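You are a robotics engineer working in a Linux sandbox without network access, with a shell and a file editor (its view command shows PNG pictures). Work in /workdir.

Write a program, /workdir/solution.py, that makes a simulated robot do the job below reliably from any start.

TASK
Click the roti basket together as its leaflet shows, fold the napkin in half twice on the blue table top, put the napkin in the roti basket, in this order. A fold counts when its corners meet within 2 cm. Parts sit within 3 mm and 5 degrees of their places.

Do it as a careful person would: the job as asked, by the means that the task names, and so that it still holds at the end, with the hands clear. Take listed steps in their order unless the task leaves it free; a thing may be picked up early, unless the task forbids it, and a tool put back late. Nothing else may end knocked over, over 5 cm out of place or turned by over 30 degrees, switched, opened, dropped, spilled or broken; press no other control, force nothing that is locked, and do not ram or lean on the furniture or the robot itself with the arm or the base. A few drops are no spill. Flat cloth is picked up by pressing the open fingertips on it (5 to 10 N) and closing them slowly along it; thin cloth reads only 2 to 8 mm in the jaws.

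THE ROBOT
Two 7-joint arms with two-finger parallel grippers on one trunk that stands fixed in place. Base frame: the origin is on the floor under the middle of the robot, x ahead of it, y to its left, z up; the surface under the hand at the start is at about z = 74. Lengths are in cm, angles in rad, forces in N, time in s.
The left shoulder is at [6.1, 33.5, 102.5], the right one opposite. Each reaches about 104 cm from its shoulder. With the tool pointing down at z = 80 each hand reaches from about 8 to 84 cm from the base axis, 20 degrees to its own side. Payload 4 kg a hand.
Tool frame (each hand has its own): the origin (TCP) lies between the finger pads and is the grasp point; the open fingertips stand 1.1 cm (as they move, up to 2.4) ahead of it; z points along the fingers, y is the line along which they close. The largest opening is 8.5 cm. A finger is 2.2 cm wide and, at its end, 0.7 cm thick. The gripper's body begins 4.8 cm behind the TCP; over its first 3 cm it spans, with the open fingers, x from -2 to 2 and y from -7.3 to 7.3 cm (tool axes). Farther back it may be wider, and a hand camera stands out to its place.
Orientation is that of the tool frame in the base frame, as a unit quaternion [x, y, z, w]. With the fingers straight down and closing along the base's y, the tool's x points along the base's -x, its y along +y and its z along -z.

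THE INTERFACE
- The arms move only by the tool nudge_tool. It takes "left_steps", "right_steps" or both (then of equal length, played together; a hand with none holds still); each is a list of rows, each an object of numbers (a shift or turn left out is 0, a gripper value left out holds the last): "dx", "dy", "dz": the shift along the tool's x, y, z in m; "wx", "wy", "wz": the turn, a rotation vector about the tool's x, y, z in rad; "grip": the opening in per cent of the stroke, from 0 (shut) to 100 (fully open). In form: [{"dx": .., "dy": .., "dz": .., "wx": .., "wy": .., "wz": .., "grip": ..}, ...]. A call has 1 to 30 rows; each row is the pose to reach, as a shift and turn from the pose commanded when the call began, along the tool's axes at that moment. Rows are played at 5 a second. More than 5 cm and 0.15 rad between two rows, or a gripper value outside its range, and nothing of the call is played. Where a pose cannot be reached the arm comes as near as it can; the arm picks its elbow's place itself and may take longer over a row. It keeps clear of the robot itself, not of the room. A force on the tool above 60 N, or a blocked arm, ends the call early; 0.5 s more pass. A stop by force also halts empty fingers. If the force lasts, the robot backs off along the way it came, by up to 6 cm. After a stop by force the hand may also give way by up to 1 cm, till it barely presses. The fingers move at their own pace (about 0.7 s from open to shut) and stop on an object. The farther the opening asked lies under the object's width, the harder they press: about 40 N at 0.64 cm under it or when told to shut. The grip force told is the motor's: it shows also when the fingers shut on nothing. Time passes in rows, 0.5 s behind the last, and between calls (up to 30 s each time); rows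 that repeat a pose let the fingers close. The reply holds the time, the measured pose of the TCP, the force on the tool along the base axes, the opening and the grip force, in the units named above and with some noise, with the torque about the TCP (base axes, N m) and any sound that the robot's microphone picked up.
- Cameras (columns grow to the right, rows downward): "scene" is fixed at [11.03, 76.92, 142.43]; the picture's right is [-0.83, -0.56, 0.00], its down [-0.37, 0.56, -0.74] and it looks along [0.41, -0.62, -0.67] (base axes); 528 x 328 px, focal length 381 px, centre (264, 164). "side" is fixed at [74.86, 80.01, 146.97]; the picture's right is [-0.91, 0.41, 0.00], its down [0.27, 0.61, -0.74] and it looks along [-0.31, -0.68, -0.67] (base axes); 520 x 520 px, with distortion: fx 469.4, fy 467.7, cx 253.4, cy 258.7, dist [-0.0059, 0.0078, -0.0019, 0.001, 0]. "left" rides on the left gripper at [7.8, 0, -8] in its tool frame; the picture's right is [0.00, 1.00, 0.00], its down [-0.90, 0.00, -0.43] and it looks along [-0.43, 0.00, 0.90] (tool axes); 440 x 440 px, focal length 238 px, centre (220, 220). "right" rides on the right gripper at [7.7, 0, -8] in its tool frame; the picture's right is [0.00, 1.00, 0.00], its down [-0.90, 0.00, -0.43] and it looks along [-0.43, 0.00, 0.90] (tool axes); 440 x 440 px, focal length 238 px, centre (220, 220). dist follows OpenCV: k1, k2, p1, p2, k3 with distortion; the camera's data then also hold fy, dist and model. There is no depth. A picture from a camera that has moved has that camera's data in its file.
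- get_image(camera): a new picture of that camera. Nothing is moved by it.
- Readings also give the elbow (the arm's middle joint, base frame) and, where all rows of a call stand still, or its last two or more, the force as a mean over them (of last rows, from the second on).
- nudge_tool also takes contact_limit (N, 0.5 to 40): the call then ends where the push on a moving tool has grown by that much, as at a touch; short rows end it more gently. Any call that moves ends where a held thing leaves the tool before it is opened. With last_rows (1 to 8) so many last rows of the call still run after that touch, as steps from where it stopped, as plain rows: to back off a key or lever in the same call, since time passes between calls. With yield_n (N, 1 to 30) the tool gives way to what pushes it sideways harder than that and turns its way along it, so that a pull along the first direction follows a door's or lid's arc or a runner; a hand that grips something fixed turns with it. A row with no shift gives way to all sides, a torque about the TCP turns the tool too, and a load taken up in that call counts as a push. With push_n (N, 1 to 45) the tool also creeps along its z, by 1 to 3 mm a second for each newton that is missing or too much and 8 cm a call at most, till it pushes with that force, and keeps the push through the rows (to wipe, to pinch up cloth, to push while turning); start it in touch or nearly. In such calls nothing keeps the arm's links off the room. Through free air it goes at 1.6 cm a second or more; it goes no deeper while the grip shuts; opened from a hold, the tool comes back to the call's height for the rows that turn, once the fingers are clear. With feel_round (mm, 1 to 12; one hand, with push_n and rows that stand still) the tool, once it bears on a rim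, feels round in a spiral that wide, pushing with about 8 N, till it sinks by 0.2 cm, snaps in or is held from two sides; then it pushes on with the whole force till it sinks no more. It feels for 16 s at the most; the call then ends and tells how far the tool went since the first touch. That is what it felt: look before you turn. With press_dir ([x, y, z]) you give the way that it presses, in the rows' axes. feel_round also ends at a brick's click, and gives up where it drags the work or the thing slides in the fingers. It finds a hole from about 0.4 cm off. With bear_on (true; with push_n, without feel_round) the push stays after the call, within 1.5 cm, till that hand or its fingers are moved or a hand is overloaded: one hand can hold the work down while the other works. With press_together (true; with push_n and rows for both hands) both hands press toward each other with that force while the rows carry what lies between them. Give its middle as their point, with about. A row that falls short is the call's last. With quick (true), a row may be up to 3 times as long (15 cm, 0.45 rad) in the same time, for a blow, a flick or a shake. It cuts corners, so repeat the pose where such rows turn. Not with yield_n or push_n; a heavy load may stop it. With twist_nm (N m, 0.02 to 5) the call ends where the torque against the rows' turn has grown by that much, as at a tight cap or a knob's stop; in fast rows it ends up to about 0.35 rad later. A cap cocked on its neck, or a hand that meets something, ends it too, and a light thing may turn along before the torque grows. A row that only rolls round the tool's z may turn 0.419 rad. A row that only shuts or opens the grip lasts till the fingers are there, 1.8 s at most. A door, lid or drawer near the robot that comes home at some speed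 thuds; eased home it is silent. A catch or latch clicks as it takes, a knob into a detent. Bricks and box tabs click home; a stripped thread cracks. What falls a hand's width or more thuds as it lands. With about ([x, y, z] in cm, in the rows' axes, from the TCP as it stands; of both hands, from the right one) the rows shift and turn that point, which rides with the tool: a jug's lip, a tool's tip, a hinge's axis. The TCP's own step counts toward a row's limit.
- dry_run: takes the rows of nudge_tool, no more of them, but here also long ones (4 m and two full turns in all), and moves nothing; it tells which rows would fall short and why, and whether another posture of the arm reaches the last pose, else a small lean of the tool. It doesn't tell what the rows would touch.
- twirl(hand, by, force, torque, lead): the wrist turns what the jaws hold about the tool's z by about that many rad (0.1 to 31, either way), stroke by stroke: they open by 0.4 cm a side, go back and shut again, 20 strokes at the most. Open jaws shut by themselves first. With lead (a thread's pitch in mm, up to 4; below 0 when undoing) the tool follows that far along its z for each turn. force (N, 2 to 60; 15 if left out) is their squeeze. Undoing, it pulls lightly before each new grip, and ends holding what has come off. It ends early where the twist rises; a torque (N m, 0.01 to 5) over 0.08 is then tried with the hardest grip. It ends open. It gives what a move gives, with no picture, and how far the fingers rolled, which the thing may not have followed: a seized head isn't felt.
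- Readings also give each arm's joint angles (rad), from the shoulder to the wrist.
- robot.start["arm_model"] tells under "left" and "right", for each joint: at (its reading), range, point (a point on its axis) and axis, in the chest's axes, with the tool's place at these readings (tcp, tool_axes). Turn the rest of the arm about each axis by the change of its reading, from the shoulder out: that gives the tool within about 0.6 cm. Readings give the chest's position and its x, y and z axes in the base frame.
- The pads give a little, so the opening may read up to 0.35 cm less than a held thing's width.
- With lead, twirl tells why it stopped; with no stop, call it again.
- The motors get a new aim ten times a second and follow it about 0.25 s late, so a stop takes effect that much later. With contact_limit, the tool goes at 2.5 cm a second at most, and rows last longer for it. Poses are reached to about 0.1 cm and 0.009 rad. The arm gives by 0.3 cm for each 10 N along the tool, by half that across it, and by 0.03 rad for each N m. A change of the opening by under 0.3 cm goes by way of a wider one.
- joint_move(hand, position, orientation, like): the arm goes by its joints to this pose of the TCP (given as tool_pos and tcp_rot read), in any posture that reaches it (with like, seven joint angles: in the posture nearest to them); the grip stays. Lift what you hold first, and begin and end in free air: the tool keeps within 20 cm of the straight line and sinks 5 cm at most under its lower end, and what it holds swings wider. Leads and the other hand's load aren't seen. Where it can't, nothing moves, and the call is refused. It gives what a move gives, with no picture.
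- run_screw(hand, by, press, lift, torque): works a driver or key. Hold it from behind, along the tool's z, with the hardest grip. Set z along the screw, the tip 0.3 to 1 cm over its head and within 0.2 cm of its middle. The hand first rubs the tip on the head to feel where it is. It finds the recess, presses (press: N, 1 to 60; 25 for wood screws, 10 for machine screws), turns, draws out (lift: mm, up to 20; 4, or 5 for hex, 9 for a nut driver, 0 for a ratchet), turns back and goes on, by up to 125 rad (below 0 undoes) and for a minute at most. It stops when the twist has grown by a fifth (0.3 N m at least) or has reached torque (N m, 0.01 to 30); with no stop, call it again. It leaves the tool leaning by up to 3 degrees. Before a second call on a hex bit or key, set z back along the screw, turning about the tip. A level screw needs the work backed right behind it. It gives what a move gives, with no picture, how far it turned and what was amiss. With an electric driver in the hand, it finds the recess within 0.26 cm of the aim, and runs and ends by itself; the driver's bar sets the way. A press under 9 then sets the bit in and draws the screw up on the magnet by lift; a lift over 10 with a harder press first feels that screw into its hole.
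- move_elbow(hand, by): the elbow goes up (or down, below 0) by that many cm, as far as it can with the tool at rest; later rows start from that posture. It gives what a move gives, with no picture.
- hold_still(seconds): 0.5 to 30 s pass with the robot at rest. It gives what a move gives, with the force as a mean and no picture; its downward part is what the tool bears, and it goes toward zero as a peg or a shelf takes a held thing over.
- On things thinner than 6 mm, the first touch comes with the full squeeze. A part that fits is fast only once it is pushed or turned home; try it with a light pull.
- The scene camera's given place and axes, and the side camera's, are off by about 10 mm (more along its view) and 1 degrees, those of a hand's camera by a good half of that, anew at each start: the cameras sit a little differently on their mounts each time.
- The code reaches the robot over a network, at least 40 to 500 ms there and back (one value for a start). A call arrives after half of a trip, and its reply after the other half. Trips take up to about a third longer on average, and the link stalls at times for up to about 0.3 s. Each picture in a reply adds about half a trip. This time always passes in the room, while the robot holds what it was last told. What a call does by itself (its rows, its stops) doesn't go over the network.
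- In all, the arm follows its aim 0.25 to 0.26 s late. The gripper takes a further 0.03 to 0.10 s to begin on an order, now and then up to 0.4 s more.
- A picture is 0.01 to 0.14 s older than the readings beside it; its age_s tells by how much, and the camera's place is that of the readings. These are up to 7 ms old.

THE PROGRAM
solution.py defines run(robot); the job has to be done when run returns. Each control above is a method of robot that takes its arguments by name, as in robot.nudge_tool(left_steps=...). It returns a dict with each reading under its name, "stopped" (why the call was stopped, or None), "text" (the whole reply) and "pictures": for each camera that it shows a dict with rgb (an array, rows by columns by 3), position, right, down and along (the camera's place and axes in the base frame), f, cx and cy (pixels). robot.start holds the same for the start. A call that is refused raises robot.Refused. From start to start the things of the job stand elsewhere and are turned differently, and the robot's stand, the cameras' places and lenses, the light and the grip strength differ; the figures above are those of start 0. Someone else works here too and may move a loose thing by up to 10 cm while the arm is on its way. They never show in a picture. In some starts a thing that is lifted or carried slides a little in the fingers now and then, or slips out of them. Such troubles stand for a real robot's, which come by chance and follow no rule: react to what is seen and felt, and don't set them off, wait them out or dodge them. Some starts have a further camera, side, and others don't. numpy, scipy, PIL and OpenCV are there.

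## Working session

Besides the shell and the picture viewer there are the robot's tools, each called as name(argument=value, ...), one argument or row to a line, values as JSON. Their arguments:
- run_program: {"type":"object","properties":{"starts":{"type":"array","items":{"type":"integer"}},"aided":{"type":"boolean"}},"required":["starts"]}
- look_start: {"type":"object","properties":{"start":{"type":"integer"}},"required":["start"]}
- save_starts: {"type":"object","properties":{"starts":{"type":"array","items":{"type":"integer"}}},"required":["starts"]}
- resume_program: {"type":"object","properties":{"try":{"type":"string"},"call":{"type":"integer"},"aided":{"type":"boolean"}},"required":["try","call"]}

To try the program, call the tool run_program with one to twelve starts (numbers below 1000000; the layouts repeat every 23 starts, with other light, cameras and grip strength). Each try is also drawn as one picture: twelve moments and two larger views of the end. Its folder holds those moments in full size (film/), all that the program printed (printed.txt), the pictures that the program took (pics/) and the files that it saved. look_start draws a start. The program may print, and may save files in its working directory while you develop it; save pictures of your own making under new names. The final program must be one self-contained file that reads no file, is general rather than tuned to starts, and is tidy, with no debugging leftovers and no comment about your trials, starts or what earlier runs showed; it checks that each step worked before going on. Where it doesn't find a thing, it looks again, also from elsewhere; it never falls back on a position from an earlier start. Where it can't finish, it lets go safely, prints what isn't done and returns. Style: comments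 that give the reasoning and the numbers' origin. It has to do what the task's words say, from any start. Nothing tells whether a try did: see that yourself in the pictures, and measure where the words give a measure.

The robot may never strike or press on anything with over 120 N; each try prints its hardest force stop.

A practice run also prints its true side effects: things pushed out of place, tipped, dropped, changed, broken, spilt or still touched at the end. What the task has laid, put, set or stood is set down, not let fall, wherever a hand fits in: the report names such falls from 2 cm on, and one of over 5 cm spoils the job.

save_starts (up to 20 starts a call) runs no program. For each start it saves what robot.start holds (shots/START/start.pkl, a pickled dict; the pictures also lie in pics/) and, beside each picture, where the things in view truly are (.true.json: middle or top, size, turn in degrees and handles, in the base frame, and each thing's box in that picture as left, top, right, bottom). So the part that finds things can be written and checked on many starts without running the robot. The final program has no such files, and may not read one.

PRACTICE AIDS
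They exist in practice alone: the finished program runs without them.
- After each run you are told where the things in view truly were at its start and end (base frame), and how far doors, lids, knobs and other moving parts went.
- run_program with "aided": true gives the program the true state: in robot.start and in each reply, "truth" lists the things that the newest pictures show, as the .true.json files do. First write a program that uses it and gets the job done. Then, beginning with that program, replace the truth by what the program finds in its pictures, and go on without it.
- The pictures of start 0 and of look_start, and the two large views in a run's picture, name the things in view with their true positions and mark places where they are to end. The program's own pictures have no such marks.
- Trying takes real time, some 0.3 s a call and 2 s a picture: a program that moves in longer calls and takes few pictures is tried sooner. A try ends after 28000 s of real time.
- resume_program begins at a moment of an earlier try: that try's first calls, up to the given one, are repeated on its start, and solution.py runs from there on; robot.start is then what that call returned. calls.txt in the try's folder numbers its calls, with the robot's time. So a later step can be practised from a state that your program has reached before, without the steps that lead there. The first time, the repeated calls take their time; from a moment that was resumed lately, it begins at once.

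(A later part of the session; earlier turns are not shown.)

```bash
cd /workdir && cat p4_basket.py
```

```text
# ------------------------------------------------------------------ assembly

# How a part is handled; lengths are measured in pictures and by touch.
# seats: its places in the basket's frame.
# tips: where the fingertips hold it, over its origin.
# width: what the opening then reads; gape: the opening on the way to it.
# entry: how far over its seat it first can touch the basket.
# carry: the height at which it passes over all that is on the table by then.
# pitches, rolls: leans of the tool along and across it that still hold it well.
Part = namedtuple("Part", "shape seats tips width gape entry carry pitches rolls")

# In the leaflet's order. A grid is held by its fin and only laid in; trims
# and handles snap in.
GRIDS = Part(GRID, [flat(x, 0, 90, 1.2) for x in (-5.05, 5.05)],
             0.2, 0.4, 2.4, 4.1, 81.8, (0, -12, 12), (0,))
TRIMS = Part(TRIM, [flat(0, y, 0, 5.0) for y in (-10.13, 10.13)],
             -1.05, 1.2, 2.4, 1.0, 82.0, (0, -10, 10, 20, 30), (0, -10, 10, -20, 20))
HANDLES = Part(HANDLE, [flat(x, 0, 90, 8.1) for x in (-10.9, 10.9)],
               -1.1, 1.0, 2.8, 1.4, 88.5, (0, -15, 15, -25, 25, -35, 35),
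               (0, -15, 15, -25, 25, -35, 35))

# take, hold: the tool in the part's frame as it comes to it and as it holds it.
# goal: the part's pose in the base frame; seat: None for a stop on the table.
Plan = namedtuple("Plan", "cost hand take hold goal seat")
AWKWARD = 2.0   # a plan that costs more is near the end of reach, or near a thing


def grasps(part):
    """The ways to hold a part, as (cost, take, hold)."""
    for side, pitch, roll in itertools.product((0, 180), part.pitches, part.rolls):
        # A camera that hangs low looks along the part and misses a slide.
        cost = (abs(pitch) + abs(roll)) / 40 + max(0, -pitch - 15) / 25
        rolled = turn([1, 0, 0], roll)
        if part is HANDLES:
            hold = Pose([0, 0, 0], rolled @ down(side, pitch)).backed(TIP + part.tips)
            yield cost, hold, hold
            continue
        # A leaning finger's corner is lower than the middle of its tip.
        hold = tips_at((part.tips + 1.1 * abs(np.sin(np.radians(pitch)))) * UP, down(side, pitch))
        # Rolled fingers tip a trim over its lower edge as they close.
        foot = flat(0, 0, 0, -part.shape.rest)
        take = foot @ Pose([0, 0, 0], rolled) @ foot.inverse() @ hold
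        yield cost, take if roll else hold, hold


class Assembly:
    """Puts the basket together."""

    def __init__(self, scene):
        self.scene, self.arms = scene, scene.arms

    # Planning

    def effort(self, hand, poses, points=None, skip=()):
        """The cost of having the hand at these poses; `points` on the tool
        have to be clear of the things at the first."""
        strain = max(self.arms.strain(hand, pose) for pose in poses)
        across = poses[0].p[1] * (1 if hand == "right" else -1)
        cost = strain ** 2 + 20 * max(0, strain - 0.85) + max(0, across - 15) / 50
        if points is not None and cost < 6 * AWKWARD:
            cost += 5 * max(0, 0.7 - self.scene.clearance(poses[0].point(points), skip))
        return cost

    def swing(self, hand, hold, start, goal, step=3.5):
        """Tool poses that carry a thing level from start to goal. Of the two
        ways round it takes the one that is easier on the wrist."""
        short, ways = wrap(goal.yaw - start.yaw), []
        for angle in (short, short - np.copysign(360, short)):
            count = int(max(distance(start, goal) / step, abs(angle) / (2 * step))) + 1
            poses = [Pose(start.p + f * (goal.p - start.p), turn(UP, f * angle) @ start.R) @ hold
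                     for f in np.arange(1, count + 1) / count]
            ways.append((self.effort(hand, poses) + abs(angle) / 600, poses))
        return min(ways, key=lambda way: way[0])

    def lift(self, part, pose):
        """The shifts that take a part up from the table. A grid that may have
        the napkin's edge on it is drawn out from under it first."""
        napkin, out = self.scene.loose[NAPKIN][0], np.zeros(3)
        on_table = pose.p[2] < TABLE + GRID.rest + 0.1
        if part.shape is GRID and on_table and overlap(GRID, pose, NAPKIN, napkin, 0.3):
            out[1] = np.copysign(4, pose.p[1] - napkin.p[1])
        return [2 * UP, 2 * UP + out, (part.carry - pose.p[2]) * UP + out]

    def takes(self, part, pose, rolled=True):
        """Plans that end with the part in the hand."""
        body, lifted, plans = gripper(part.gape), self.lift(part, pose)[-1], []
        for hand, (cost, take, hold) in itertools.product(HANDS, grasps(part)):
            if rolled or take is hold:
                tool = pose @ take
                cost += self.effort(hand, [tool, tool.shifted(lifted)], body, (pose, HOLDER))
                plans.append(Plan(cost, hand, take, hold, None, None))
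        return sorted(plans, key=lambda plan: plan.cost)

    def extend(self, part, pose, plans, seat):
        """The best of the plans, led on to a seat."""
        basket, body, options = self.scene.basket, gripper(part.gape), []
        for plan, flip in itertools.product(plans, (0, 180)):
            goal = basket @ seat @ flat(0, 0, flip, 0)
            tool = goal @ plan.hold
            poses = [tool, tool.backed(4.5), tool.shifted((part.carry - goal.p[2]) * UP),
                     tool.shifted(self.aside(part, goal, plan.hold))]
            cost = self.effort(plan.hand, poses, body[body[:, 2] < -4], (pose,))
            options.append(plan._replace(cost=plan.cost + cost, goal=goal, seat=seat))
        options.sort(key=lambda plan: plan.cost)
        return min((plan._replace(cost=plan.cost + self.swing(
            plan.hand, plan.hold, pose, plan.goal, 12)[0] / 2) for plan in options[:8]),
            key=lambda plan: plan.cost)

    def stopover(self, part, pose, seats):
        """A plan to a free spot from which the part can be put in directly."""
        scene, shape = self.scene, part.shape
        upright = [hold for cost, _, hold in grasps(part) if cost == 0]
        first = [plan for plan in self.takes(part, pose) if plan.cost < 6 * AWKWARD][:4]
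        spots = []
        for x, y, yaw in itertools.product(range(4, 45, 2), range(-54, 40, 2), range(0, 180, 30)):
            spot = flat(scene.near_edge + x, y, yaw, TABLE + shape.rest)
            corners = spot.point(shape.box)
            if corners[:, 0].min() < scene.near_edge + 2.5 or distance(spot, pose) > 45:
                continue
            # A trim is taken too low to be set on the cloth; a grid is not.
            cloth = overlap(shape, spot, NAPKIN, scene.loose[NAPKIN][0], 1)
            if cloth and part is TRIMS or any(
                    overlap(shape, spot, other, at, 3 if part is TRIMS else 1)
                    for other, at in scene.things() if other is not NAPKIN and at is not pose):
                continue
            reach = min(self.effort("right", [spot @ hold]) for hold in upright)
            spots.append((reach + (cloth > 0) + cloth / 200 + distance(spot, pose) / 60,
                          spot.shifted(0.15 * (cloth > 0) * UP)))
        plans = []
        for cost, spot in sorted(spots, key=lambda s: s[0])[:15]:
            second = self.takes(part, spot, rolled=False)
            cost += min(self.extend(part, spot, second, seat).cost for seat in seats)
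            for plan, flip in itertools.product(first, (0, 180)):
                goal = spot @ flat(0, 0, flip, 0)
                more = self.effort(plan.hand, [goal @ plan.hold], gripper(part.gape), (pose,))
                more += self.swing(plan.hand, plan.hold, pose, goal, 12)[0] / 2
                plans.append(plan._replace(cost=plan.cost + cost + more, goal=goal))
        return min(plans, key=lambda plan: plan.cost, default=None)

    def choose(self, part, seats):
        """The next part and its plan. The one nearest to the basket goes first,
        as it is most in the way, to a seat that leaves the other a good one."""
        poses = sorted(self.scene.loose[part.shape], key=lambda p: distance(p, self.scene.basket))
        table = []
        for pose in poses:
            takes = self.takes(part, pose, rolled=False)
            table.append([self.extend(part, pose, takes, seat) for seat in seats])
        order = min(itertools.permutations(range(len(seats))), key=lambda order: sum(
            min(row[k].cost, np.inf if part is HANDLES else 4 * AWKWARD)
            for row, k in zip(table, order)))
        plan = table[0][order[0]]
        if plan.cost > AWKWARD and part is not HANDLES:
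            stop = self.stopover(part, poses[0], seats)
            if stop and stop.cost + 0.5 < plan.cost:
                plan = stop
        return poses[0], plan

    # Handling

    def approach(self, hand, shape, pose, take, gape):
        """Brings the open fingers round a thing, looking twice on the way.
        Returns its pose, or None if it has been moved and needs a new plan."""
        arms, scene = self.arms, self.scene
        scene.clear_way_for(hand)
        arms.travel(hand, (pose @ take).backed(8), STROKE)
        for find, leeway, backs in ((scene.locate, 3, (4, 2.2)), (scene.refine, 0.6, (1.8,))):
            seen = find(scene.hide_seated(scene.look(hand)), shape, pose)
            if distance(seen, pose) > leeway or abs(wrap(seen.yaw - pose.yaw)) > 5 * leeway:
                return None
            pose = seen
            if not arms.move(hand, *((pose @ take).backed(back) for back in backs),
                             step=1, grip=gape, contact_limit=6):
                break
        else:
            arms.move(hand, pose @ take, step=0.3, contact_limit=3)
        if np.linalg.norm(arms.pose(hand).p - (pose @ take).p) > 0.6:
            raise Mishap(f"the fingers were stopped short of a {shape.name}")
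        return pose

    def close_on(self, hand, shape, width):
        self.arms.grip([hand], 0)
        if abs(self.arms.opening(hand) - width) > 0.22:
            raise Mishap(f"the fingers missed a {shape.name}")

    def pick(self, part, pose, plan):
        """Closes the fingers on the part. Returns its pose in the camera's frame."""
        arms, scene, hand = self.arms, self.scene, plan.hand
        if plan.take is not plan.hold:
            # The lower of two rolled fingers meets the table first, and it
            # rises as they close.
            arms.grip([hand], part.width + 0.5)
            arms.move(hand, pose @ plan.take, step=0.2, contact_limit=2)
        if arms.reply["stopped"]:
            arms.go(hand, arms.pose(hand).shifted(0.1 * UP))
        self.close_on(hand, part.shape, part.width)
        scene.loose[part.shape].pop(0)
        view = scene.look(hand)
        seen = view.tool @ plan.hold.inverse()
        if plan.take is plan.hold:
            tilt = 2.0 if part is HANDLES else 0.1   # it has play in its holder
            seen = fit(view, part.shape, pose, [0.3, 0.3, 0.03, tilt, 0.1, 3])[0]
        return view.camera.inverse() @ seen

    def carry(self, part, plan, start, goal):
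        """Lifts the held part and takes it over the things to above the goal."""
        arms, hand = self.arms, plan.hand
        *first, last = self.lift(part, start)
        tool = arms.pose(hand)
        arms.go(hand, *map(tool.shifted, first), step=0.5)
        # It turns only where it has room in front of the leaflet.
        x, y, z = start.p + last
        start = flat(min(x, self.scene.near_edge + 33), y, start.yaw, z)
        way = self.swing(hand, plan.hold, start, Pose(at_height(goal.p, z), goal.R))[1]
        if not arms.move(hand, tool.shifted(last), start @ plan.hold, *way, step=3.5):
            if arms.reply["stopped"]:
                arms.fail(hand)
            arms.travel(hand, way[-1])

    def set_down(self, part, plan):
        """From above the plan's goal on the table."""
        arms, hand, tool = self.arms, plan.hand, plan.goal @ plan.hold
        arms.go(hand, tool.shifted(1.8 * UP), step=2)
        arms.move(hand, tool.shifted(0.05 * UP), step=0.2, contact_limit=2)
        self.scene.loose[part.shape].append(plan.goal)
        self.let_go(hand, part.gape)

    def let_go(self, hand, gape):
        self.arms.grip([hand], gape)
        self.arms.go(hand, self.arms.pose(hand).backed(4.5), step=1.5)

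    def aside(self, part, goal, hold):
        """From a seat to where the camera sees the held part against the plain
        table, 3 cm outside the wall. A grid's holes show against anything; it
        comes down nearer to the middle, where only its ends are near a wall."""
        rise = (part.entry + 0.7) * UP
        out = unit(at_height(goal.p - self.scene.basket.p, 0))
        if part is GRIDS:
            return rise - 0.5 * out
        camera = (goal @ hold).point(CAMERA) + rise
        sights = goal.p + rise - camera - np.outer((0, part.shape.rest), UP)
        behind = camera + sights * (TABLE - camera[2]) / sights[:, 2:]
        return rise + out * np.clip(3 - min((behind - goal.p) @ out), 0, 8)

    def measure_held(self, view, part, guesses, margin):
        """The part's pose in the camera's frame. It may have slid along the pads,
        but that is believed only if the support is then better by `margin`."""
        axes, fits = view.tool.R, []
        roll = 2.0 if part is HANDLES else 0.3   # a round bar rolls in the pads
        for held in guesses:
            pose, support = fit(view, part.shape, view.camera @ held,
                                [0.05, 0.03, 0.05, roll, 0.5, 0.3], axes, (4, 2))
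            fits.append((support + margin, pose))
        for x, z in ((0, 0), (-0.7, 0), (0.7, 0), (0, -0.6), (0, 0.6)):
            start = (view.camera @ guesses[-1]).shifted(axes @ [x, 0, z])
            fits.append(fit(view, part.shape, start, [0.5, 0.03, 0.5, 2 * roll, 5, 0.5], axes)[::-1])
        return view.camera.inverse() @ max(fits, key=lambda f: f[0])[1]

    def aim(self, view, part, held, seat, find):
        """The tool's pose that seats the held part. Part and basket are taken
        in the same picture, so errors of the arm and the camera drop out."""
        scene, pose = self.scene, view.camera @ held
        scene.hide_seated(view).hide(part.shape.bodies, pose)
        goal = aligned(find(view, BASKET, scene.basket) @ seat, pose)
        return goal @ pose.inverse() @ view.tool

    def insert(self, part, plan, held):
        """From above the seat; measures anew after each try that is blocked."""
        arms, scene, hand = self.arms, self.scene, plan.hand
        guesses = [held]
        for attempt in range(8):
            goal = aligned(scene.basket @ plan.seat, plan.goal)
            aside = self.aside(part, goal, plan.hold)
            arms.go(hand, (goal @ plan.hold).shifted(aside), step=2)
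            view = scene.look(hand)
            held = self.measure_held(view, part, guesses, 0.04 if attempt % 2 else 0.15)
            guesses = [guesses[0], held]
            try:
                tool = self.aim(view, part, held, plan.seat, scene.refine)
                over = aside if part is GRIDS else (part.entry + 0.6) * UP
                arms.go(hand, tool.shifted(over), step=2)
                # A trim or handle now hides the wall that it is to go on.
                find = scene.refine if part is GRIDS else scene.confirm
                tool = self.aim(scene.look(hand), part, held, plan.seat, find)
            except Mishap:
                if arms.reply["stopped"]:
                    raise
                arms.go(hand, view.tool.shifted(3 * UP), view.tool.shifted(3 * UP).backed(15))
                self.aim(scene.look(hand), part, held, plan.seat, scene.locate)
                continue
            out = unit(at_height(goal.p - scene.basket.p, 0))
            if self.seat(hand, part, tool, over, out, attempt):
                scene.seated.append((part.shape, plan.seat))
                return self.let_go(hand, part.gape)
            back = at_height(over, 0.3)
            arms.go(hand, arms.pose(hand).shifted(back), tool.shifted(over), step=0.4)
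        raise Trouble(f"a {part.shape.name} does not go into its place")

    def seat(self, hand, part, tool, over, out, attempt):
        """Lowers the part by touch. Returns whether it is home."""
        arms, snaps = self.arms, self.arms.snaps

        def short():
            if "left the tool" in (arms.reply["stopped"] or ""):
                arms.fail(hand)
            return arms.pose(hand).p[2] - tool.p[2]

        def lower(*shifts, limit=3):
            arms.move(hand, *map(tool.shifted, shifts), step=0.17, contact_limit=limit)
            return short()

        if part is GRIDS:
            # Between the wall and the rib in the middle it has only 0.3 cm of
            # play, so it is laid against the wall first; the basket may slide.
            if lower(over - 0.2 * UP, at_height(over, 1.0)) > 1.3:
                return False
            arms.go(hand, tool.shifted(0.8 * UP + 0.45 * out), step=0.25)
            return lower(0.7 * UP + 0.28 * out, -0.1 * UP + 0.28 * out) < 0.2
        if lower(over - 0.2 * UP, -0.1 * UP) > 0.4 and arms.snaps == snaps:
            # It stands on an edge. A plain push would twist it out of the pads.
            arms.nudge(**{hand + "_steps": [{}] * 4}, push_n=10, feel_round=min(3 + attempt, 5),
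                       press_dir=(-UP @ tool.R).tolist())
        if short() < 0.4 and arms.snaps == snaps:
            # It snaps at under 10 N, for which the arm gives 0.3 cm.
            lower(arms.pose(hand).p - tool.p - 0.6 * UP, limit=14)
        if arms.snaps == snaps:
            arms.nudge(**{hand + "_steps": [{}]})   # a late snap is told with the next call
        return arms.snaps > snaps

    def install(self, part):
        """Brings both parts of a kind to their seats."""
        scene = self.scene
        for _ in range(12):
            taken = [seat for _, seat in scene.seated]
            seats = [seat for seat in part.seats if seat not in taken]
            if not seats:
                return
            pose, plan = self.choose(part, seats)
            if plan.cost > 2.5 * AWKWARD and overlap(part.shape, pose, BASKET, scene.basket, 4):
                self.move_basket(self.spot_with_room())
                continue
            if plan.cost > 6 * AWKWARD:
                raise Trouble(f"a {part.shape.name} is out of reach")
            try:
                pose = self.approach(plan.hand, part.shape, pose, plan.take, part.gape)
                if pose is None:
                    continue
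                held = self.pick(part, pose, plan)
                if plan.seat:
                    aside = self.aside(part, plan.goal, plan.hold)
                    self.carry(part, plan, pose, plan.goal.shifted(aside))
                    self.insert(part, plan, held)
                else:
                    self.carry(part, plan, pose, plan.goal)
                    self.set_down(part, plan)
            except Mishap as mishap:
                print(f"{mishap}; looking again")
                self.let_go(plan.hand, part.gape)
                scene.survey({BASKET: 1, part.shape: len(seats)})
        raise Trouble(f"the {part.shape.name}s could not be put in")

    def spot_with_room(self):
        """A place near the basket's that leaves room for fingers all round it."""
        scene = self.scene

        def crowding(spot):
            x, y, _ = spot.point(BASKET.box).min(0)
            cost = 50 * (max(0, scene.near_edge + 1 - x) + max(0, scene.right_end + 4 - y))
            for shape, pose in scene.things():
                if pose in scene.loose[shape] and shape is not BASKET:
                    cost += 20 * overlap(shape, pose, BASKET, spot, 1)
                    cost += overlap(shape, pose, BASKET, spot, 5) * (shape is not NAPKIN)
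            return cost + distance(spot, scene.basket)

        return min((scene.basket.shifted(cm * heading(way))
                    for cm in (4, 7) for way in range(0, 360, 30)), key=crowding)

    def move_basket(self, goal):
        """The right hand takes the basket by the middle of a wall with sockets,
        0.5 cm over the grids, and carries it just clear of the table."""
        arms, scene, hand = self.arms, self.scene, "right"
        for _ in range(5):
            options = []
            for wall, side, lean, flip in itertools.product(
                    (-10.1, 10.1), (90, -90), (0, 12, -12), (0, 180)):
                hold = tips_at([wall, 0, 1.7 + abs(lean) / 50], down(side, lean))
                end = goal @ flat(0, 0, flip, 0)
                cost = self.effort(hand, [scene.basket @ hold], gripper(3.2), (BASKET, GRID, TRIM))
                cost += self.swing(hand, hold, scene.basket, end, 12)[0] + abs(lean) / 20
                options.append((cost + (flip > 0) * 9 * (goal.R == scene.basket.R).all(), hold, end))
            _, hold, end = min(options, key=lambda option: option[0])
            try:
                start = self.approach(hand, BASKET, scene.basket, hold, 3.2)
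                if start is None:
                    continue
                self.close_on(hand, BASKET, 0.3)
                # It turns 3 cm farther from the napkin, which its corners would sweep.
                berth = 3 * (abs(wrap(end.yaw - start.yaw)) > 15)
                wide = end.shifted([0, -berth, 1.4])
                away = start.shifted([0, min(0, wide.p[1] - start.p[1]) * (berth > 0), 1.4])
                arms.go(hand, start.shifted(1.4 * UP) @ hold, step=0.4)
                arms.go(hand, away @ hold, *self.swing(hand, hold, away, wide, 2)[1],
                        end.shifted(1.4 * UP) @ hold, step=2)
                arms.move(hand, end @ hold, step=0.3, contact_limit=6)
                scene.loose[BASKET] = [end]
                self.let_go(hand, 3.2)
                arms.go(hand, (end @ hold).backed(9), grip=STROKE)
                if distance(scene.locate(scene.hide_seated(scene.look(hand)), BASKET, end), end) < 2:
                    return
            except Mishap as mishap:
                print(f"{mishap}; looking again")
                self.let_go(hand, 3.2)
                scene.survey({BASKET: 1})
        raise Trouble("the basket could not be moved")
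```

```bash
cd /workdir && cat p2_vision.py
```

```text
# ------------------------------------------------------------------ pictures

def small_pose(numbers):
    """A shift in cm and a rotation vector in degrees."""
    axes = Rotation.from_rotvec(np.radians(numbers[3:])).as_matrix()
    return Pose(numbers[:3], axes)


def ramp(value, low, high):
    return np.clip((value - low) / (high - low), 0, 1)


def read(image, pixels):
    """The image's values at a table of pixels; 0 outside of it."""
    table = np.clip(pixels, -9, 9999).astype(np.float32).reshape(-1, *pixels.shape[-2:])
    if not table.size:
        return np.zeros(pixels.shape[:-1])
    values = cv2.remap(image, table[..., 0], table[..., 1], cv2.INTER_LINEAR)
    return values.reshape(pixels.shape[:-1] + image.shape[2:])


def lattice(middle, half, cell):
    """Points of a level square about `middle`; rows run along x."""
    steps = np.arange(-round(half / cell), round(half / cell) + 1) * cell
    return middle + np.stack(np.broadcast_arrays(steps[:, None], steps, 0.0), -1)


def peak_offset(before, peak, after):
    return 0.5 * (before - after) / np.minimum(before - 2 * peak + after, -1e-9)


def largest_patch(mask):
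    _, labels, stats, _ = cv2.connectedComponentsWithStats(mask.astype(np.uint8))
    if len(stats) < 2:
        return mask
    return labels == 1 + stats[1:, cv2.CC_STAT_AREA].argmax()


def colours(rgb):
    """Maps from 0 to 1 of the colours of the job's things. Ratios of channels
    do not change with the light's strength. Once the table top is balanced to
    a fixed blue, (R-G)/(R+G) is 0.53 on the basket and 0.2 at most elsewhere;
    (B-R)/(B+R) is 0.24 on the table, -0.11 on cream parts, -0.33 on wood."""
    rgb = cv2.GaussianBlur(rgb, (0, 0), 0.6) + 2
    table = rgb[(rgb[..., 2] > 1.3 * rgb[..., 0]) & (rgb[..., 1] > 50)]
    if len(table) > 0.03 * rgb[..., 0].size:
        rgb *= [0.755, 1, 1.235] / np.median(table / table[:, 1:2], axis=0)
    r, g, b = cv2.split(rgb)
    blue = ramp((b - r) / (b + r), 0.03, 0.15) * ramp(g, 25, 40)
    red = ramp((r - g) / (r + g), 0.27, 0.43)
    tan = ramp((r - b) / (r + b), 0.18, 0.28) * (1 - red)
    pale = ramp(1 - blue - red - tan, 0, 1) * ramp(g, 60, 95)
    # Warm light turns a cream part nearly tan, and its shaded side is dim.
    cream = (1 - blue - red) * (1 - 0.7 * ramp((r - b) / (r + b), 0.24, 0.32)) * ramp(g, 30, 50)
    relief = np.tanh(8 * (g / cv2.GaussianBlur(g, (0, 0), 6) - 1))
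    return dict(blue=blue, red=red, tan=tan, cream=cream, pale=pale, relief=relief)


def fingers(opening):
    """Corners of the palm, the pads and the linkages in the tool's frame."""
    gap, tip = opening / 2, tip_ahead(opening)
    # Back from the tip, inner side, outer side, half width; from pictures.
    pad = [(0, gap, gap + 0.7, 1.1), (3.7, gap, gap + 1.1, 1.2)]
    linkage = [(3.7, gap + 0.3, gap + 1.2, 1.3), (4.9, gap + 0.4, gap + 3.2, 1.5),
               (8.6, 0.9, 6.6, 1.6)]
    palm = block((-2, 2), (-3, 3), (-7, -5.3))
    return [palm] + [np.array([(x, sign * y, tip - back) for back, *sides, half in body
                               for x in (-half, half) for y in sides])
                     for sign in (1, -1) for body in (pad, linkage)]


class View:
    """A hand camera's picture. `mount` sets the camera's told place right."""

    def __init__(self, picture, mount, tool, opening):
        self.rgb = picture["rgb"].astype(np.float32)
        self.focal = picture["f"]
        # The told centre counts from the picture's corner, OpenCV from the
        # middle of the first pixel.
        self.centre = np.array([picture["cx"], picture["cy"]]) - 0.5
        axes = np.column_stack([picture[k] for k in ("right", "down", "along")])
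        self.told = Pose(picture["position"], Rotation.from_matrix(axes).as_matrix())
        self.camera = self.told @ mount
        self.tool = tool
        self.clear = np.ones(self.rgb.shape[:2], np.float32)
        self.hide(fingers(opening), tool)
        self.colour = {name: seen * self.clear
                       for name, seen in colours(self.rgb).items()}

    def project(self, points):
        local = self.camera.local(points)
        depth = np.maximum(local[..., 2:], 1e-3)
        return local[..., :2] / depth * self.focal + self.centre

    def cast(self, pixels, z):
        """Where the rays through the pixels meet the level z."""
        slope = (pixels - self.centre) / self.focal
        rays = np.insert(slope, 2, 1.0, axis=-1) @ self.camera.R.T
        return self.camera.p + rays * ((z - self.camera.p[2]) / rays[..., 2:])

    def sample(self, image, points):
        return read(image, self.project(points))

    def hull(self, points):
        """The corners, in order, of a convex body's picture: their numbers and
        pixels. A body that reaches behind the camera has none."""
        if self.camera.local(points)[:, 2].min() < 1:
            return np.zeros(0, int), np.zeros((0, 2))
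        pixels = self.project(points)
        order = cv2.convexHull(pixels.astype(np.float32), returnPoints=False)[:, 0]
        return order, pixels[order]

    def hide(self, bodies, pose):
        """Marks the picture of a thing as no use for what lies behind it."""
        for body in bodies:
            corners = self.hull(pose.point(body))[1].round().astype(np.int32)
            if len(corners):
                cv2.fillConvexPoly(self.clear, corners, 0)
                cv2.polylines(self.clear, [corners], True, 0, 3)


# -------------------------------------------------------------------- shapes

class Shape:
    """How a thing looks, in its own frame; sizes are measured in pictures.

    rest: height of the origin when the thing stands on the table.
    size: half its length, half its width, and its top over the origin.
    sure: the least score and support (see search and fit) of a true sight.
    marks: (colour, weight, points on one level), to find it by.
    bodies: corners of its convex pieces, to measure it by. They have `colour`.
    backdrop: further pieces, whose own edges are no use.
    yaws: the turns that it may have."""

    def __init__(self, name, rest, size, sure, marks, bodies=(), colour=None,
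                 backdrop=(), yaws=range(0, 180, 3)):
        self.name, self.rest, self.sure, self.marks = name, rest, sure, marks
        self.yaws = yaws
        self.half, self.top = size[:2], size[2]
        self.bodies, self.colour, self.backdrop = bodies, colour, backdrop
        self.box = block((-size[0], size[0]), (-size[1], size[1]), (-rest, self.top))


def spread(xs, ys, z=0.0):
    return np.array([(x, y, z) for x in xs for y in ys], float)


def frame(half_x, half_y, z, step=0.7):
    """Points round a rectangle."""
    points = []
    for way in (0, 90, 180, 270):
        depth, half = (half_y, half_x) if way % 180 else (half_x, half_y)
        count = round(2 * half / step)
        for along in half * ((2 * np.arange(count) + 1) / count - 1):
            points.append(depth * heading(way) + along * heading(way + 90) + z * UP)
    return np.array(points)


def block(xs, ys, zs, bevel=0.0):
    """Corners of a box between these bounds, its edges bevelled."""
    corners = np.array(list(itertools.product(xs, ys, zs)), float)
    inward = bevel * np.sign(corners.mean(0) - corners)
    return np.vstack([corners + inward * way for way in 1 - np.eye(3)]) if bevel else corners


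def ring(middle, radius, axes=np.eye(3)):
    return Pose(middle, axes).point([radius * heading(a) for a in range(0, 360, 15)])


def post(x, y, radius, zs):
    return np.vstack([ring([x, y, z], radius) for z in zs])


def basket_shape():
    """Origin under the floor's middle, x to a wall with sockets."""
    sockets = spread((-10.9, 10.9), (-3.2, 3.2), 4.5)
    rings = np.vstack([sockets + 0.5 * heading(a) for a in range(0, 360, 60)])
    marks = [("red", 1.3, spread((-10.1, 10.1), np.arange(-10, 10.1, 0.5), 4.5)),
             ("red", 0.3, rings), ("red", -0.3, rings[:, [1, 0, 2]]),
             ("red", -0.6, frame(10.9, 10.9, 4.5)), ("red", -0.6, frame(10.9, 10.9, 0))]
    bodies = [post(x, y, 0.8, (2.8, 4.5)) for x, y, _ in sockets]
    bodies += [post(x, y, 0.3, (0, 4.48)) for x, y, _ in spread((-10.1, 10.1), (-10.1, 10.1))]
    # The walls come in pieces, as some of them may be behind the camera.
    pieces = [(flat(0, 0, way, 0), (y - 2.2, y + 2.2))
              for way in range(0, 360, 90) for y in range(-8, 9, 4)]
    bodies += [side.point(block((10, 10.31), ys, (0, 4.5), 0.09)) for side, ys in pieces]
    floor = [side.point(block((9.3, 10.2), ys, (0, 0.1))) for side, ys in pieces]
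    return Shape("basket", 0.0, (11.7, 10.4, 4.5), (0.55, 0.4), marks, bodies, "red", floor)


def grid_shape():
    """Origin on the plate's top, x along it. It has 15 by 7 holes, a fin on
    top, and a rail under each outer row of holes."""
    along, across = np.arange(-7, 8) * 1.262, np.arange(-3, 4) * 1.274
    holes = spread(along, across[1:-1])
    holes = holes[(abs(holes[:, 0]) > 3) | (holes[:, 1] != 0)]
    crossings = spread(along[1:] - 0.63, across[1:] - 0.64)
    marks = [("relief", 0.35, crossings), ("relief", -0.35, holes),
             ("pale", 0.3, frame(9.5, 4.5, 0)), ("pale", -0.3, frame(10.4, 5.4, 0))]
    xs, ys = (np.r_[-end, np.add.outer(middles, (-0.33, 0.33)).ravel(), end]
              for end, middles in ((9.77, along), (4.78, across)))
    bodies = [block(bar, ys[[0, -1]], (0, 0)) for bar in xs.reshape(-1, 2)]
    bodies += [block(xs[[0, -1]], bar, (0, 0)) for bar in ys.reshape(-1, 2)]
    bodies.append(block((-2.2, 2.2), (-0.2, 0.2), (0, 0.9)))
    rails = [block((-9.5, 9.5), (y - 0.3, y + 0.3), (-0.8, 0)) for y in (-3.85, 3.85)]
    return Shape("grid", 0.8, (9.8, 4.8, 0.9), (0.6, 0.2), marks, bodies, "pale", rails)


def trim_shape():
    """Origin on the top, x along it. It is a channel, open below."""
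    along, across = np.arange(-8.2, 8.3, 0.2), (-0.3, 0, 0.3)
    top, beside = spread(along, across, -0.3), spread(along, (-1.5, 1.5), -0.3)
    marks = [("pale", 0.6, top), ("tan", -0.5, top), ("blue", 0.4, beside),
             ("red", 0.4, beside), ("pale", -0.3, beside),
             ("pale", -0.2, spread((-9.2, -8.9, 8.9, 9.2), across, -0.3))]
    bodies = [block((-8.5, 8.5), (-0.6, 0.6), (-0.6, 0.02), 0.08)]
    bodies += [block((-8.5, 8.5), (0.2 * lip, 0.59 * lip), (-1.3, -0.3)) for lip in (-1, 1)]
    return Shape("trim", 1.3, (8.5, 0.6, 0), (0.75, 0.7), marks, bodies, "cream")


def handle_shape():
    """Origin on the bar's axis, x along it; it rests in its holder. Each leg
    ends in a collar and a peg."""
    centre = np.array([1.8, 0, -1.42])
    bend = [turn([0, 1, 0], a) for a in range(90, 181, 15)]
    rings = [ring([0, 0, 0], 0.51, bend[0]), ring([3.22, 0, -3.4], 0.51)]
    rings[1:1] = [ring(centre - 1.42 * axes[:, 0], 0.51, axes) for axes in bend]
    half = [np.vstack(pair) for pair in zip(rings, rings[1:])]
    half += [post(3.22, 0, 0.7, (-3.34, -3.57)),
             np.vstack([post(3.22, 0, 0.42, (-3.5, -4.68)), ring([3.22, 0, -4.97], 0.1)])]
    bodies = half + [body * [-1, 1, 1] for body in half]
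    return Shape("handle", 5.25, (3.9, 0.7, 0.5), (0, 0.4), [], bodies, "cream")


def holder_shape():
    """The wooden block that the handles stand in; origin on its top, x along
    their bars."""
    marks = [("tan", 0.75, spread(np.arange(-3.8, 3.9, 0.4), (-5.6, -1.5, 0, 1.5, 5.6))),
             ("blue", 0.35, frame(5.2, 6.9, 0)), ("tan", -0.75, frame(5.2, 6.9, 0)),
             ("blue", -0.35, frame(3.9, 5.6, 0))]
    return Shape("holder", 0.8, (4.3, 6.0, 0), (0.7, 0), marks)


def napkin_shape():
    inside = spread(*[np.arange(-13.5, 14, 0.75)] * 2)
    marks = [("tan", 0.7, inside), ("pale", 0.3, inside), ("blue", -0.6, frame(14, 14, 0)),
             ("blue", 0.6, frame(16, 16, 0)), ("tan", -0.6, frame(16, 16, 0))]
    return Shape("napkin", 0.1, (15.2, 15.2, 0), (0.5, 0), marks)


def leaflet_shape():
    """The board that faces the robot and leans back by 36 degrees; origin in
    the middle of its foot, x along the foot, and the board toward -y. In front
    of it is the table or the napkin."""
    along = np.arange(-20.5, 21, 0.5)
    foot, front = spread(along, [-0.5], 0.7), spread(along, (0.7, 1.4, 2.1))
    marks = [("pale", 0.5, foot), ("tan", -0.7, foot),
             ("blue", 0.4, front), ("tan", 0.7, front), ("pale", -0.1, front)]
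    for z in (1, 4):
        board = spread(along, [-0.73 * z], z)
        marks += [("blue", -0.3, board), ("tan", -0.3, board),
                  ("pale", -0.15, spread((-22.5, -21.7, 21.7, 22.5), [-0.73 * z], z))]
    return Shape("leaflet", 0.0, (21, 0, 26.5), (0.5, 0), marks, yaws=range(63, 120, 3))


BASKET, GRID, TRIM, HANDLE = basket_shape(), grid_shape(), trim_shape(), handle_shape()
HOLDER, NAPKIN, LEAFLET = holder_shape(), napkin_shape(), leaflet_shape()


# ------------------------------------------------------------------- finding

def search(view, shape, middle, half, count=1):
    """The poses on the table within `half` of `middle` where the shape's marks
    fit best, each with its score, which is about 1 for a clear sight."""
    cell = 0.2 if max(shape.half) < 11 else 0.3
    size = int(max(np.hypot(*points.T[:2]).max() for *_, points in shape.marks) / cell) + 2
    half = round(half / cell) * cell
    maps = [view.sample(view.colour[colour], lattice(
        at_height(middle, TABLE + shape.rest + points[0, 2]), half + size * cell, cell))
        for colour, _, points in shape.marks]
    best, yaws = -9.0, 0.0
    for yaw in shape.yaws:
        score = 0
        for seen, (_, weight, points) in zip(maps, shape.marks):
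            cells = np.round((points @ turn(UP, yaw).T)[:, :2] / cell).astype(int)
            kernel = np.zeros((2 * size + 1,) * 2, np.float32)
            np.add.at(kernel, tuple(cells.T + size), weight / len(points))
            score = score + cv2.matchTemplate(seen, kernel, cv2.TM_CCORR)
        best, yaws = np.maximum(score, best), np.where(score > best, yaw, yaws)
    places, found = lattice(middle, half, cell), []
    for _ in range(count):
        at = np.unravel_index(best.argmax(), best.shape)
        pose = flat(*places[at][:2], yaws[at], TABLE + shape.rest)
        found.append((best[at], pose))
        taken = np.multiply(shape.half, (1.6, 1)) + 1.5
        best[(abs(pose.local(places)[..., :2]) < taken).all(-1)] = -9
    return found


def silhouette(view, shape, pose):
    """Points on the thing's outline, one in three pixels: in its own frame, in
    the picture, and the picture's direction out of the thing at each."""
    solid, sides = np.zeros_like(view.clear), [np.zeros((0, 10))]
    for number, body in enumerate([*shape.bodies, *shape.backdrop]):
        order, corners = view.hull(pose.point(body))
        if len(order):
            cv2.fillConvexPoly(solid, np.round(16 * corners).astype(np.int32), 1, shift=4)
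        if number < len(shape.bodies):
            start = np.hstack([body[order], corners])
            sides.append(np.hstack([start, np.roll(start, -1, 0) - start]))
    sides = np.vstack(sides)
    lengths = np.linalg.norm(sides[:, 8:], axis=1)
    ends = np.cumsum(lengths)
    way = np.arange(1.5, lengths.sum(), 3)
    side = np.searchsorted(ends, way)
    points = sides[side, :3] + sides[side, 5:8] * (1 - (ends[side] - way) / lengths[side])[:, None]
    pixels = view.project(pose.point(points))
    out = sides[side, :7:-1] * [1, -1] / lengths[side, None]
    keep = (read(solid, pixels + 2 * out) < 0.3) & (read(view.clear, pixels) > 0.99)
    view.ids = (side[keep], (1 - (ends[side] - way) / lengths[side])[keep], sides)  #DEV
    return points[keep], pixels[keep], out[keep]


def find_edges(view, colour, pixels, out, reach):
    """How far out from each pixel the colour ends, and how clearly. The colour
    tells which step in the picture is the edge; the step's steepest place,
    which blur does not shift, tells where it is."""
    offsets = np.arange(-reach - 2.5, reach + 2.6, 0.5)
    lines = pixels[:, None] + offsets[:, None] * out[:, None]
    rgb, own = read(view.rgb, lines), read(view.colour[colour], lines)
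    slope = np.linalg.norm(rgb[:, 2:] - rgb[:, :-2], axis=-1)
    before, here, after = slope[:, 3:-5], slope[:, 4:-4], slope[:, 5:-3]
    clearly = (own[:, :-10] - own[:, 10:]) * read(view.clear, lines)[:, 10:]
    clearly *= ramp(here, 4, 16) * (here >= before) * (here >= after)
    offsets = offsets[5:-5]
    column = (clearly * np.sqrt(here) * (1 - 0.4 * (offsets / reach) ** 2)).argmax(1)
    at = np.arange(len(pixels)), column
    fine = np.clip(peak_offset(before[at], here[at], after[at]), -1, 1)
    return offsets[column] + 0.5 * fine, ramp(clearly[at], 0.2, 0.7)


def fit(view, shape, pose, freedom, axes=None, reaches=(8, 4, 2)):
    """Moves the pose till the shape's outline lies on the picture's edges.
    `freedom` is how far it may be off along and about `axes`, or its own.
    Returns it with its support: the share of the outline that met an edge."""
    pivot = Pose(pose.p, pose.R if axes is None else axes)
    inner = pivot.inverse() @ pose

    def moved(numbers):
        return pivot @ small_pose(numbers[:6] * freedom) @ inner

    def gaps(numbers):
        # Blur and light swell or shrink the whole outline by about 0.25 pixels.
        return np.sum(view.project(moved(numbers).point(points)) * out, 1) + 0.25 * numbers[6] - goal

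    def misses(numbers):
        # Stray edges count little. All edges together weigh as much as 40
        # good to 0.3 pixels, since neighbours share their errors.
        soft = np.arcsinh(gaps(numbers) / (0.2 * reach)) * 0.2 * reach
        return np.r_[soft / 0.3 * np.sqrt(40 * weight / (weight.sum() + 20)), numbers]

    numbers = np.zeros(7)
    for reach in reaches:
        points, pixels, out = silhouette(view, shape, moved(numbers))
        if len(points) < 10:
            return pose, 0.0
        offset, weight = find_edges(view, shape.colour, pixels, out, reach)
        goal = np.sum(pixels * out, 1) + offset
        numbers = least_squares(misses, numbers, max_nfev=12).x
    # The few points on a thin thing's ends count as much as its long sides.
    met = weight * (abs(gaps(numbers)) < 1.2)
    quarter = np.round(np.arctan2(*out.T) / (np.pi / 2)) % 4
    view.last = (pixels, out, offset, weight, gaps(numbers), points)  #DEV
    return moved(numbers), np.mean([met[quarter == q].mean() for q in set(quarter)])


def table_bounds(views):
    """The blue top's near edge (x) and right end (y)."""
    points = lattice(np.array([65, 0, TABLE]), 90, 0.5)
    blue = np.max([view.sample(view.colour["blue"], points) for view in views], 0)
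    top = points[largest_patch(blue > 0.7)]
    if len(top) < 2000:
        raise Trouble("the blue table top is not in sight")
    return np.percentile(top[:, :2], 0.2, axis=0)


# --------------------------------------------------------------- calibration

def match_checks(views, pairs, middle, slack):
    """Pixels that show the same spot of the napkin in two views, as rows of
    (view, view, pixel, pixel); sought within `slack` mm of each other."""
    cell, half = 0.1, 14
    points = lattice(middle, 15, cell)
    maps, usable = [], []
    for view in views:
        checks = np.log(view.sample(view.rgb, points)[..., 2] + 10)
        maps.append(cv2.GaussianBlur(checks, (0, 0), 1) - cv2.GaussianBlur(checks, (0, 0), 6))
        cloth = view.sample(view.colour["tan"] + view.colour["pale"], points) > 0.5
        usable.append(cv2.erode(cloth.astype(np.uint8), np.ones((2 * half + 13,) * 2),
                                borderValue=0))
    rim = half + slack
    spots = np.arange(rim, len(points) - rim, 20)
    rows = []
    for (i, j), a, b in itertools.product(pairs, spots, spots):
        if not (usable[i][a, b] and usable[j][a, b]):
            continue
        likeness = cv2.matchTemplate(
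            maps[j][a - rim:a + rim + 1, b - rim:b + rim + 1],
            maps[i][a - half:a + half + 1, b - half:b + half + 1], cv2.TM_CCOEFF_NORMED)
        u, w = np.unravel_index(likeness.argmax(), likeness.shape)
        if likeness[u, w] > 0.8 and 0 < min(u, w) and max(u, w) < 2 * slack:
            shift = np.array([u - slack + peak_offset(*likeness[u - 1:u + 2, w]),
                              w - slack + peak_offset(*likeness[u, w - 1:w + 2]), 0])
            rows.append((i, j, *views[i].project(points[a, b]),
                         *views[j].project(points[a, b] + cell * shift)))
    return np.array(rows).reshape(-1, 6)


def fit_mount(views, middle):
    """The camera's error on its mount, as the one that makes all views of the
    flat, checked napkin agree; None if they don't. The checks repeat every
    3 cm, so views from like sides come first, and several depths are tried."""
    def misses(numbers):
        ends = np.zeros((2, len(rows), 3))
        for k, view in enumerate(views):
            view.camera = view.told @ small_pose(numbers)
            for end in (0, 1):
                own = rows[:, end] == k
                ends[end, own] = view.cast(rows[own, 2 + 2 * end:4 + 2 * end], middle[2])
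        return np.r_[(ends[0] - ends[1])[:, :2].ravel(), 0.03 * numbers]

    pairs = list(itertools.combinations(range(len(views)), 2))
    alike = [(i, j) for i, j in pairs if views[i].told.R[:, 0] @ views[j].told.R[:, 0] > 0.3]
    for depth in (0, -1.2, 1.2):
        numbers, rows = np.array([0, 0, depth, 0, 0, 0.0]), np.zeros((0, 6))
        for some, slack in ((alike, 14), (pairs, 12), (pairs, 6), (pairs, 3)):
            misses(numbers)
            rows = match_checks(views, some, middle, slack)
            numbers = least_squares(misses, numbers, loss="cauchy",
                                    f_scale=0.3 if slack > 10 else 0.03).x
        if np.sum(abs(misses(numbers)) < 0.04) > max(1.3 * len(rows), 700):
            return small_pose(numbers)
    return None
```

```bash
cd /workdir && cat p3_scene.py p6_main.py
```

```text
# --------------------------------------------------------------------- scene

# How far a thing that stands on the table may be off its presumed pose.
STANDING = np.array([1, 1, 0.05, 0.12, 0.12, 5])

# Places to look from: hand, x from the table's near edge, y from the robot's
# middle, height, and the tool's heading and lean. A lean of 25 degrees points
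# the camera straight down.
LOOKOUTS = [("right", 9, -28, 112, 0, 32), ("left", 9, 22, 112, 0, 32),
            ("right", -2, -36, 108, 0, 24), ("left", -2, 36, 108, 0, 24),
            ("right", 24, -38, 102, -10, 35), ("left", 18, 40, 102, 10, 32),
            ("right", 18, -12, 104, 10, 32), ("right", 10, -46, 102, -20, 28)]


def aligned(pose, like):
    """Basket and parts look the same after half a turn."""
    return pose @ flat(0, 0, 180, 0) if pose.R[:, 0] @ like.R[:, 0] < 0 else pose


def distance(a, b):
    return np.linalg.norm((a.p - b.p)[:2])


def overlap(shape, pose, other_shape, other_pose, margin=0.0):
    """The area that two things share on the table, the first one widened."""
    def outline(shape, pose, margin):
        corners = shape.box[[0, 2, 6, 4]]
        return pose.point(corners + margin * np.sign(corners))[:, :2].astype(np.float32)

    return cv2.intersectConvexConvex(outline(shape, pose, margin),
                                     outline(other_shape, other_pose, 0))[0]


def gripper(opening):
    """Points on the fingers, and on the camera and the box opposite it."""
    backs, gap = np.arange(0, 11.0), opening / 2
    widths = np.interp(backs, (0, 3.7, 4.9, 8.6), (gap + 0.7, gap + 1.2, gap + 3.2, 6.6))
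    sides = [spread((-1.2, 1.2), (-y, y), TIP - back) for back, y in zip(backs, widths)]
    housing = [spread((-5.9, 0, 5, 10.1), (-4.5, 0, 4.5), -back) for back in (7.5, 13)]
    return np.vstack(sides + housing)


class Scene:
    """Where the things are, as last seen."""

    def __init__(self, arms):
        self.arms = arms
        self.mount = dict.fromkeys(HANDS, small_pose(np.zeros(6)))
        self.near_edge = self.right_end = None
        self.loose = {shape: [] for shape in
                      (BASKET, GRID, TRIM, HANDLE, HOLDER, NAPKIN, LEAFLET)}
        self.seated = []    # (shape, pose in the basket's frame)

    @property
    def basket(self):
        return self.loose[BASKET][0]

    def look(self, hand):
        picture = self.arms.robot.get_image(camera=hand)["pictures"][hand]
        return View(picture, self.mount[hand], self.arms.pose(hand), self.arms.opening(hand))

    def park(self, hand):
        """Clear of the other hand's work and of the room's wall, which is just
        past the table's right end. The wrist stays well ahead: with the upper
        arm upright, the shoulder can flip over."""
        rest = Pose([42, 54, 105], down(30))
        if hand == "right":
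            rest = Pose([28, max(self.right_end + 17, -52), 107], down(0, -25))
        if np.linalg.norm(self.arms.pose(hand).p - rest.p) > 2:
            self.arms.travel(hand, rest, grip=STROKE)

    def clear_way_for(self, hand):
        self.park(HANDS[1 - HANDS.index(hand)])

    def look_down(self, hand, point, height):
        """A view from straight above the point, which shows well over the fingers."""
        axes = down(0, 8)
        self.clear_way_for(hand)
        self.arms.travel(hand, Pose(point + height * UP - axes @ CAMERA, axes), STROKE)
        return self.look(hand)

    def sightings(self, view, shape, middle, half):
        """Poses of loose things of this shape in the view, with their scores."""
        found = []
        for score, pose in search(view, shape, middle, half, count=3) if shape.marks else ():
            support = 0.0
            if score >= shape.sure[0] and shape.bodies:
                pose, support = fit(view, shape, pose, STANDING)
            if (score >= shape.sure[0] and support >= shape.sure[1]
                    and self.on_table(view, shape, pose)):
                found.append((score + support, pose))
        return found

    def on_table(self, view, shape, pose):
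        """What is in the basket or printed on the leaflet is no loose thing."""
        x, y, _ = pose.p
        front = 30 if shape is LEAFLET else 0   # the leaflet stands behind the work
        if not (front < x - self.near_edge < 68 and 0 < y - self.right_end < 125):
            return False
        sight = pose.p + np.outer(np.linspace(0, 1, 40), view.camera.p - pose.p)
        skip = [s for s in self.loose if s is shape or s not in (BASKET, LEAFLET)]
        return self.clearance(sight, skip) > 0

    def survey(self, wanted):
        """Looks from one place after another till it has found as many things
        of each shape as `wanted` says."""
        found = {shape: [] for shape in wanted}
        for number, (hand, x, y, z, side, lean) in enumerate(LOOKOUTS):
            self.clear_way_for(hand)
            # Nearer than 44 cm the upper arm would lean back and could swing
            # into the wall; the hand then stays ahead and looks back.
            ahead = max(0, 44 - self.near_edge - x)
            place = [self.near_edge + x + ahead, max(y, self.right_end + 16), z]
            self.arms.travel(hand, Pose(place, down(side, lean - 1.2 * ahead)), STROKE)
            view = self.look(hand)
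            middle = view.cast(view.centre - (0, 50), TABLE)
            for shape, count in wanted.items():
                found[shape] += self.sightings(view, shape, middle, 38)
                poses = []
                for _, pose in sorted(found[shape], key=lambda f: -f[0]):
                    if all(overlap(shape, pose, shape, other, 0.5) < 3 for other in poses):
                        poses.append(pose)
                found[shape] = [f for f in found[shape] if f[1] in poses]
                like = (self.loose[shape] + poses)[:1]
                if poses:
                    self.loose[shape] = [aligned(pose, *like) for pose in poses[:count]]
            # A leaflet that the first looks miss is far from the work.
            missing = [shape.name for shape, count in wanted.items()
                       if len(found[shape]) < count and (shape is not LEAFLET or number < 1)]
            if not missing:
                return
        raise Trouble("not found: " + ", ".join(missing))

    def first_look(self):
        """Finds the table and the napkin, calibrates both hand cameras on the
        napkin, and then finds all other things."""
        for hand, y in zip(HANDS, (28, -28)):
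            self.arms.unwind(hand, Pose([40, y, 112], down(0, 25)))
        self.near_edge, self.right_end = table_bounds([self.look(hand) for hand in HANDS])
        self.survey({NAPKIN: 1})
        for hand in HANDS:
            self.calibrate(hand)
        self.survey({LEAFLET: 1, BASKET: 1, NAPKIN: 1, HOLDER: 1, GRID: 2, TRIM: 2})
        self.loose[HANDLE] = [self.loose[HOLDER][0] @ flat(0, y, 0, HANDLE.rest - HOLDER.rest)
                              for y in (-3.5, 3.5)]

    def calibrate(self, hand):
        arms, own = self.arms, 1 if hand == "left" else -1
        self.clear_way_for(hand)
        for shift in (0, -4):
            middle, views = self.loose[NAPKIN][0].p, []
            for side, lean, away in ((0, 15, 36), (-90, 25, 24), (-40, 0, 22),
                                     (20, -10, 22), (90, 0, 24)):
                axes = down(own * side, lean)
                back = axes @ (CAMERA + away * SIGHT)
                options = [Pose(middle - back + (shift - 3, own * y, 0), axes)
                           for y in range(4, 17, 3)]
                goal = min(options, key=lambda pose: max(arms.strain(hand, pose), 0.8))
                (arms.go if views else arms.travel)(hand, goal, grip=STROKE)
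                views.append(self.look(hand))
            mount = fit_mount(views, middle)
            if mount:
                self.mount[hand] = mount
                return
            self.survey({NAPKIN: 1})
        raise Trouble(f"the {hand} hand's camera could not be calibrated")

    def confirm(self, view, shape, expected):
        """Checks a thing that has just been measured; what is left to correct is
        the error of one short move of the arm."""
        pose, support = fit(view, shape, expected, [0.05, 0.05, 0.02, 0.05, 0.05, 0.25], reaches=(4, 2))
        if support < 0.6 * shape.sure[1]:
            raise Mishap(f"a {shape.name} is not where it was")
        return pose

    def refine(self, view, shape, expected, start=None):
        """Measures a loose thing where it is expected, and notes its pose."""
        start = start or expected
        pose, support = fit(view, shape, flat(*start.p[:2], start.yaw, TABLE + shape.rest), STANDING)
        # From near by a grid's holes are sharp, and one row off they fit half.
        if support < (0.55 if shape is GRID else shape.sure[1]):
            raise Mishap(f"a {shape.name} is not where it was")
        self.loose[shape] = [pose] + [p for p in self.loose[shape] if p is not expected]
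        return pose

    def locate(self, view, shape, expected):
        """The same for a thing that somebody may have moved by up to 10 cm."""
        others = [pose for pose in self.loose[shape] if pose is not expected]
        found = [(score, pose) for score, pose in self.sightings(view, shape, expected.p, 11)
                 if all(distance(pose, other) > 3 for other in others)]
        pose = max(found, key=lambda f: f[0], default=(0, expected))[1]
        return self.refine(view, shape, expected, aligned(pose, expected))

    def hide_seated(self, view):
        """Seated trims and handles cover edges of the basket."""
        for shape, seat in self.seated:
            if shape is not GRID:
                view.hide(shape.bodies, self.basket @ seat)
        return view

    def things(self):
        for shape, poses in self.loose.items():
            yield from ((shape, pose) for pose in poses)
        yield from ((shape, self.basket @ seat) for shape, seat in self.seated)

    def clearance(self, points, skip=()):
        """The least gap from the points to the room's wall and to the things,
        but for the shapes and poses in `skip`."""
        gap = points[:, 1].min() - self.right_end
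        for shape, pose in self.things():
            if shape is NAPKIN or shape in skip or pose in skip:
                continue
            x, y, z = pose.local(points).T
            across = 0.81 * y + 0.59 * z if shape is LEAFLET else abs(y) - shape.half[1]
            gap = min(gap, np.max([abs(x) - shape.half[0], across, z - shape.top], 0).min())
        return gap


# ----------------------------------------------------------------------- job

def places(scene):
    """Where the middle of the napkin's first crease is to lie: near the table's
    edge and clear of the holder. And the basket's place: beside the flat
    napkin, in line with the way that the folded one is drawn."""
    napkin = scene.loose[NAPKIN][0]
    x = max(39, scene.near_edge + 6.5)
    y = min(8 - 0.8 * (x - 39), scene.loose[HOLDER][0].p[1] - 19)
    basket_y = min(y - 34, napkin.point(NAPKIN.box)[:, 1].min() - 13.5)
    return np.array([x, y, TABLE]), flat(x + 0.34 * (y - basket_y), basket_y, -7)


def withdraw(scene):
    """Sets down whatever the hands hold, and takes them clear."""
    arms = scene.arms
    for hand in HANDS:
        try:
            if 0.1 < arms.opening(hand) < 1.4:
                tool = arms.pose(hand)
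                arms.move(hand, Pose(at_height(tool.p, TABLE + TIP), tool.R), step=0.4, contact_limit=2)
                arms.grip([hand], 2.5)
                arms.move(hand, arms.pose(hand).backed(5), step=1.5)
            if scene.right_end is not None:
                scene.park(hand)
        except (Trouble, arms.robot.Refused) as trouble:
            print(trouble)


def run(robot):
    scene = Scene(Arms(robot))
    assembly, folding = Assembly(scene), Folding(scene)
    steps = [("finding the things", scene.first_look),
             ("the grids", lambda: assembly.install(GRIDS)),
             ("the trims", lambda: assembly.install(TRIMS)),
             ("setting the basket ready", lambda: assembly.move_basket(places(scene)[1])),
             ("the handles", lambda: assembly.install(HANDLES)),
             ("folding the napkin", lambda: folding.fold(places(scene)[0])),
             ("putting the napkin in the basket", folding.put_in)]
    try:
        while steps:
            steps[0][1]()
            steps.pop(0)
    except (Trouble, robot.Refused) as trouble:
        print(f"Stopped, as {trouble}. Not done: {', '.join(name for name, _ in steps)}.")
    withdraw(scene)
```

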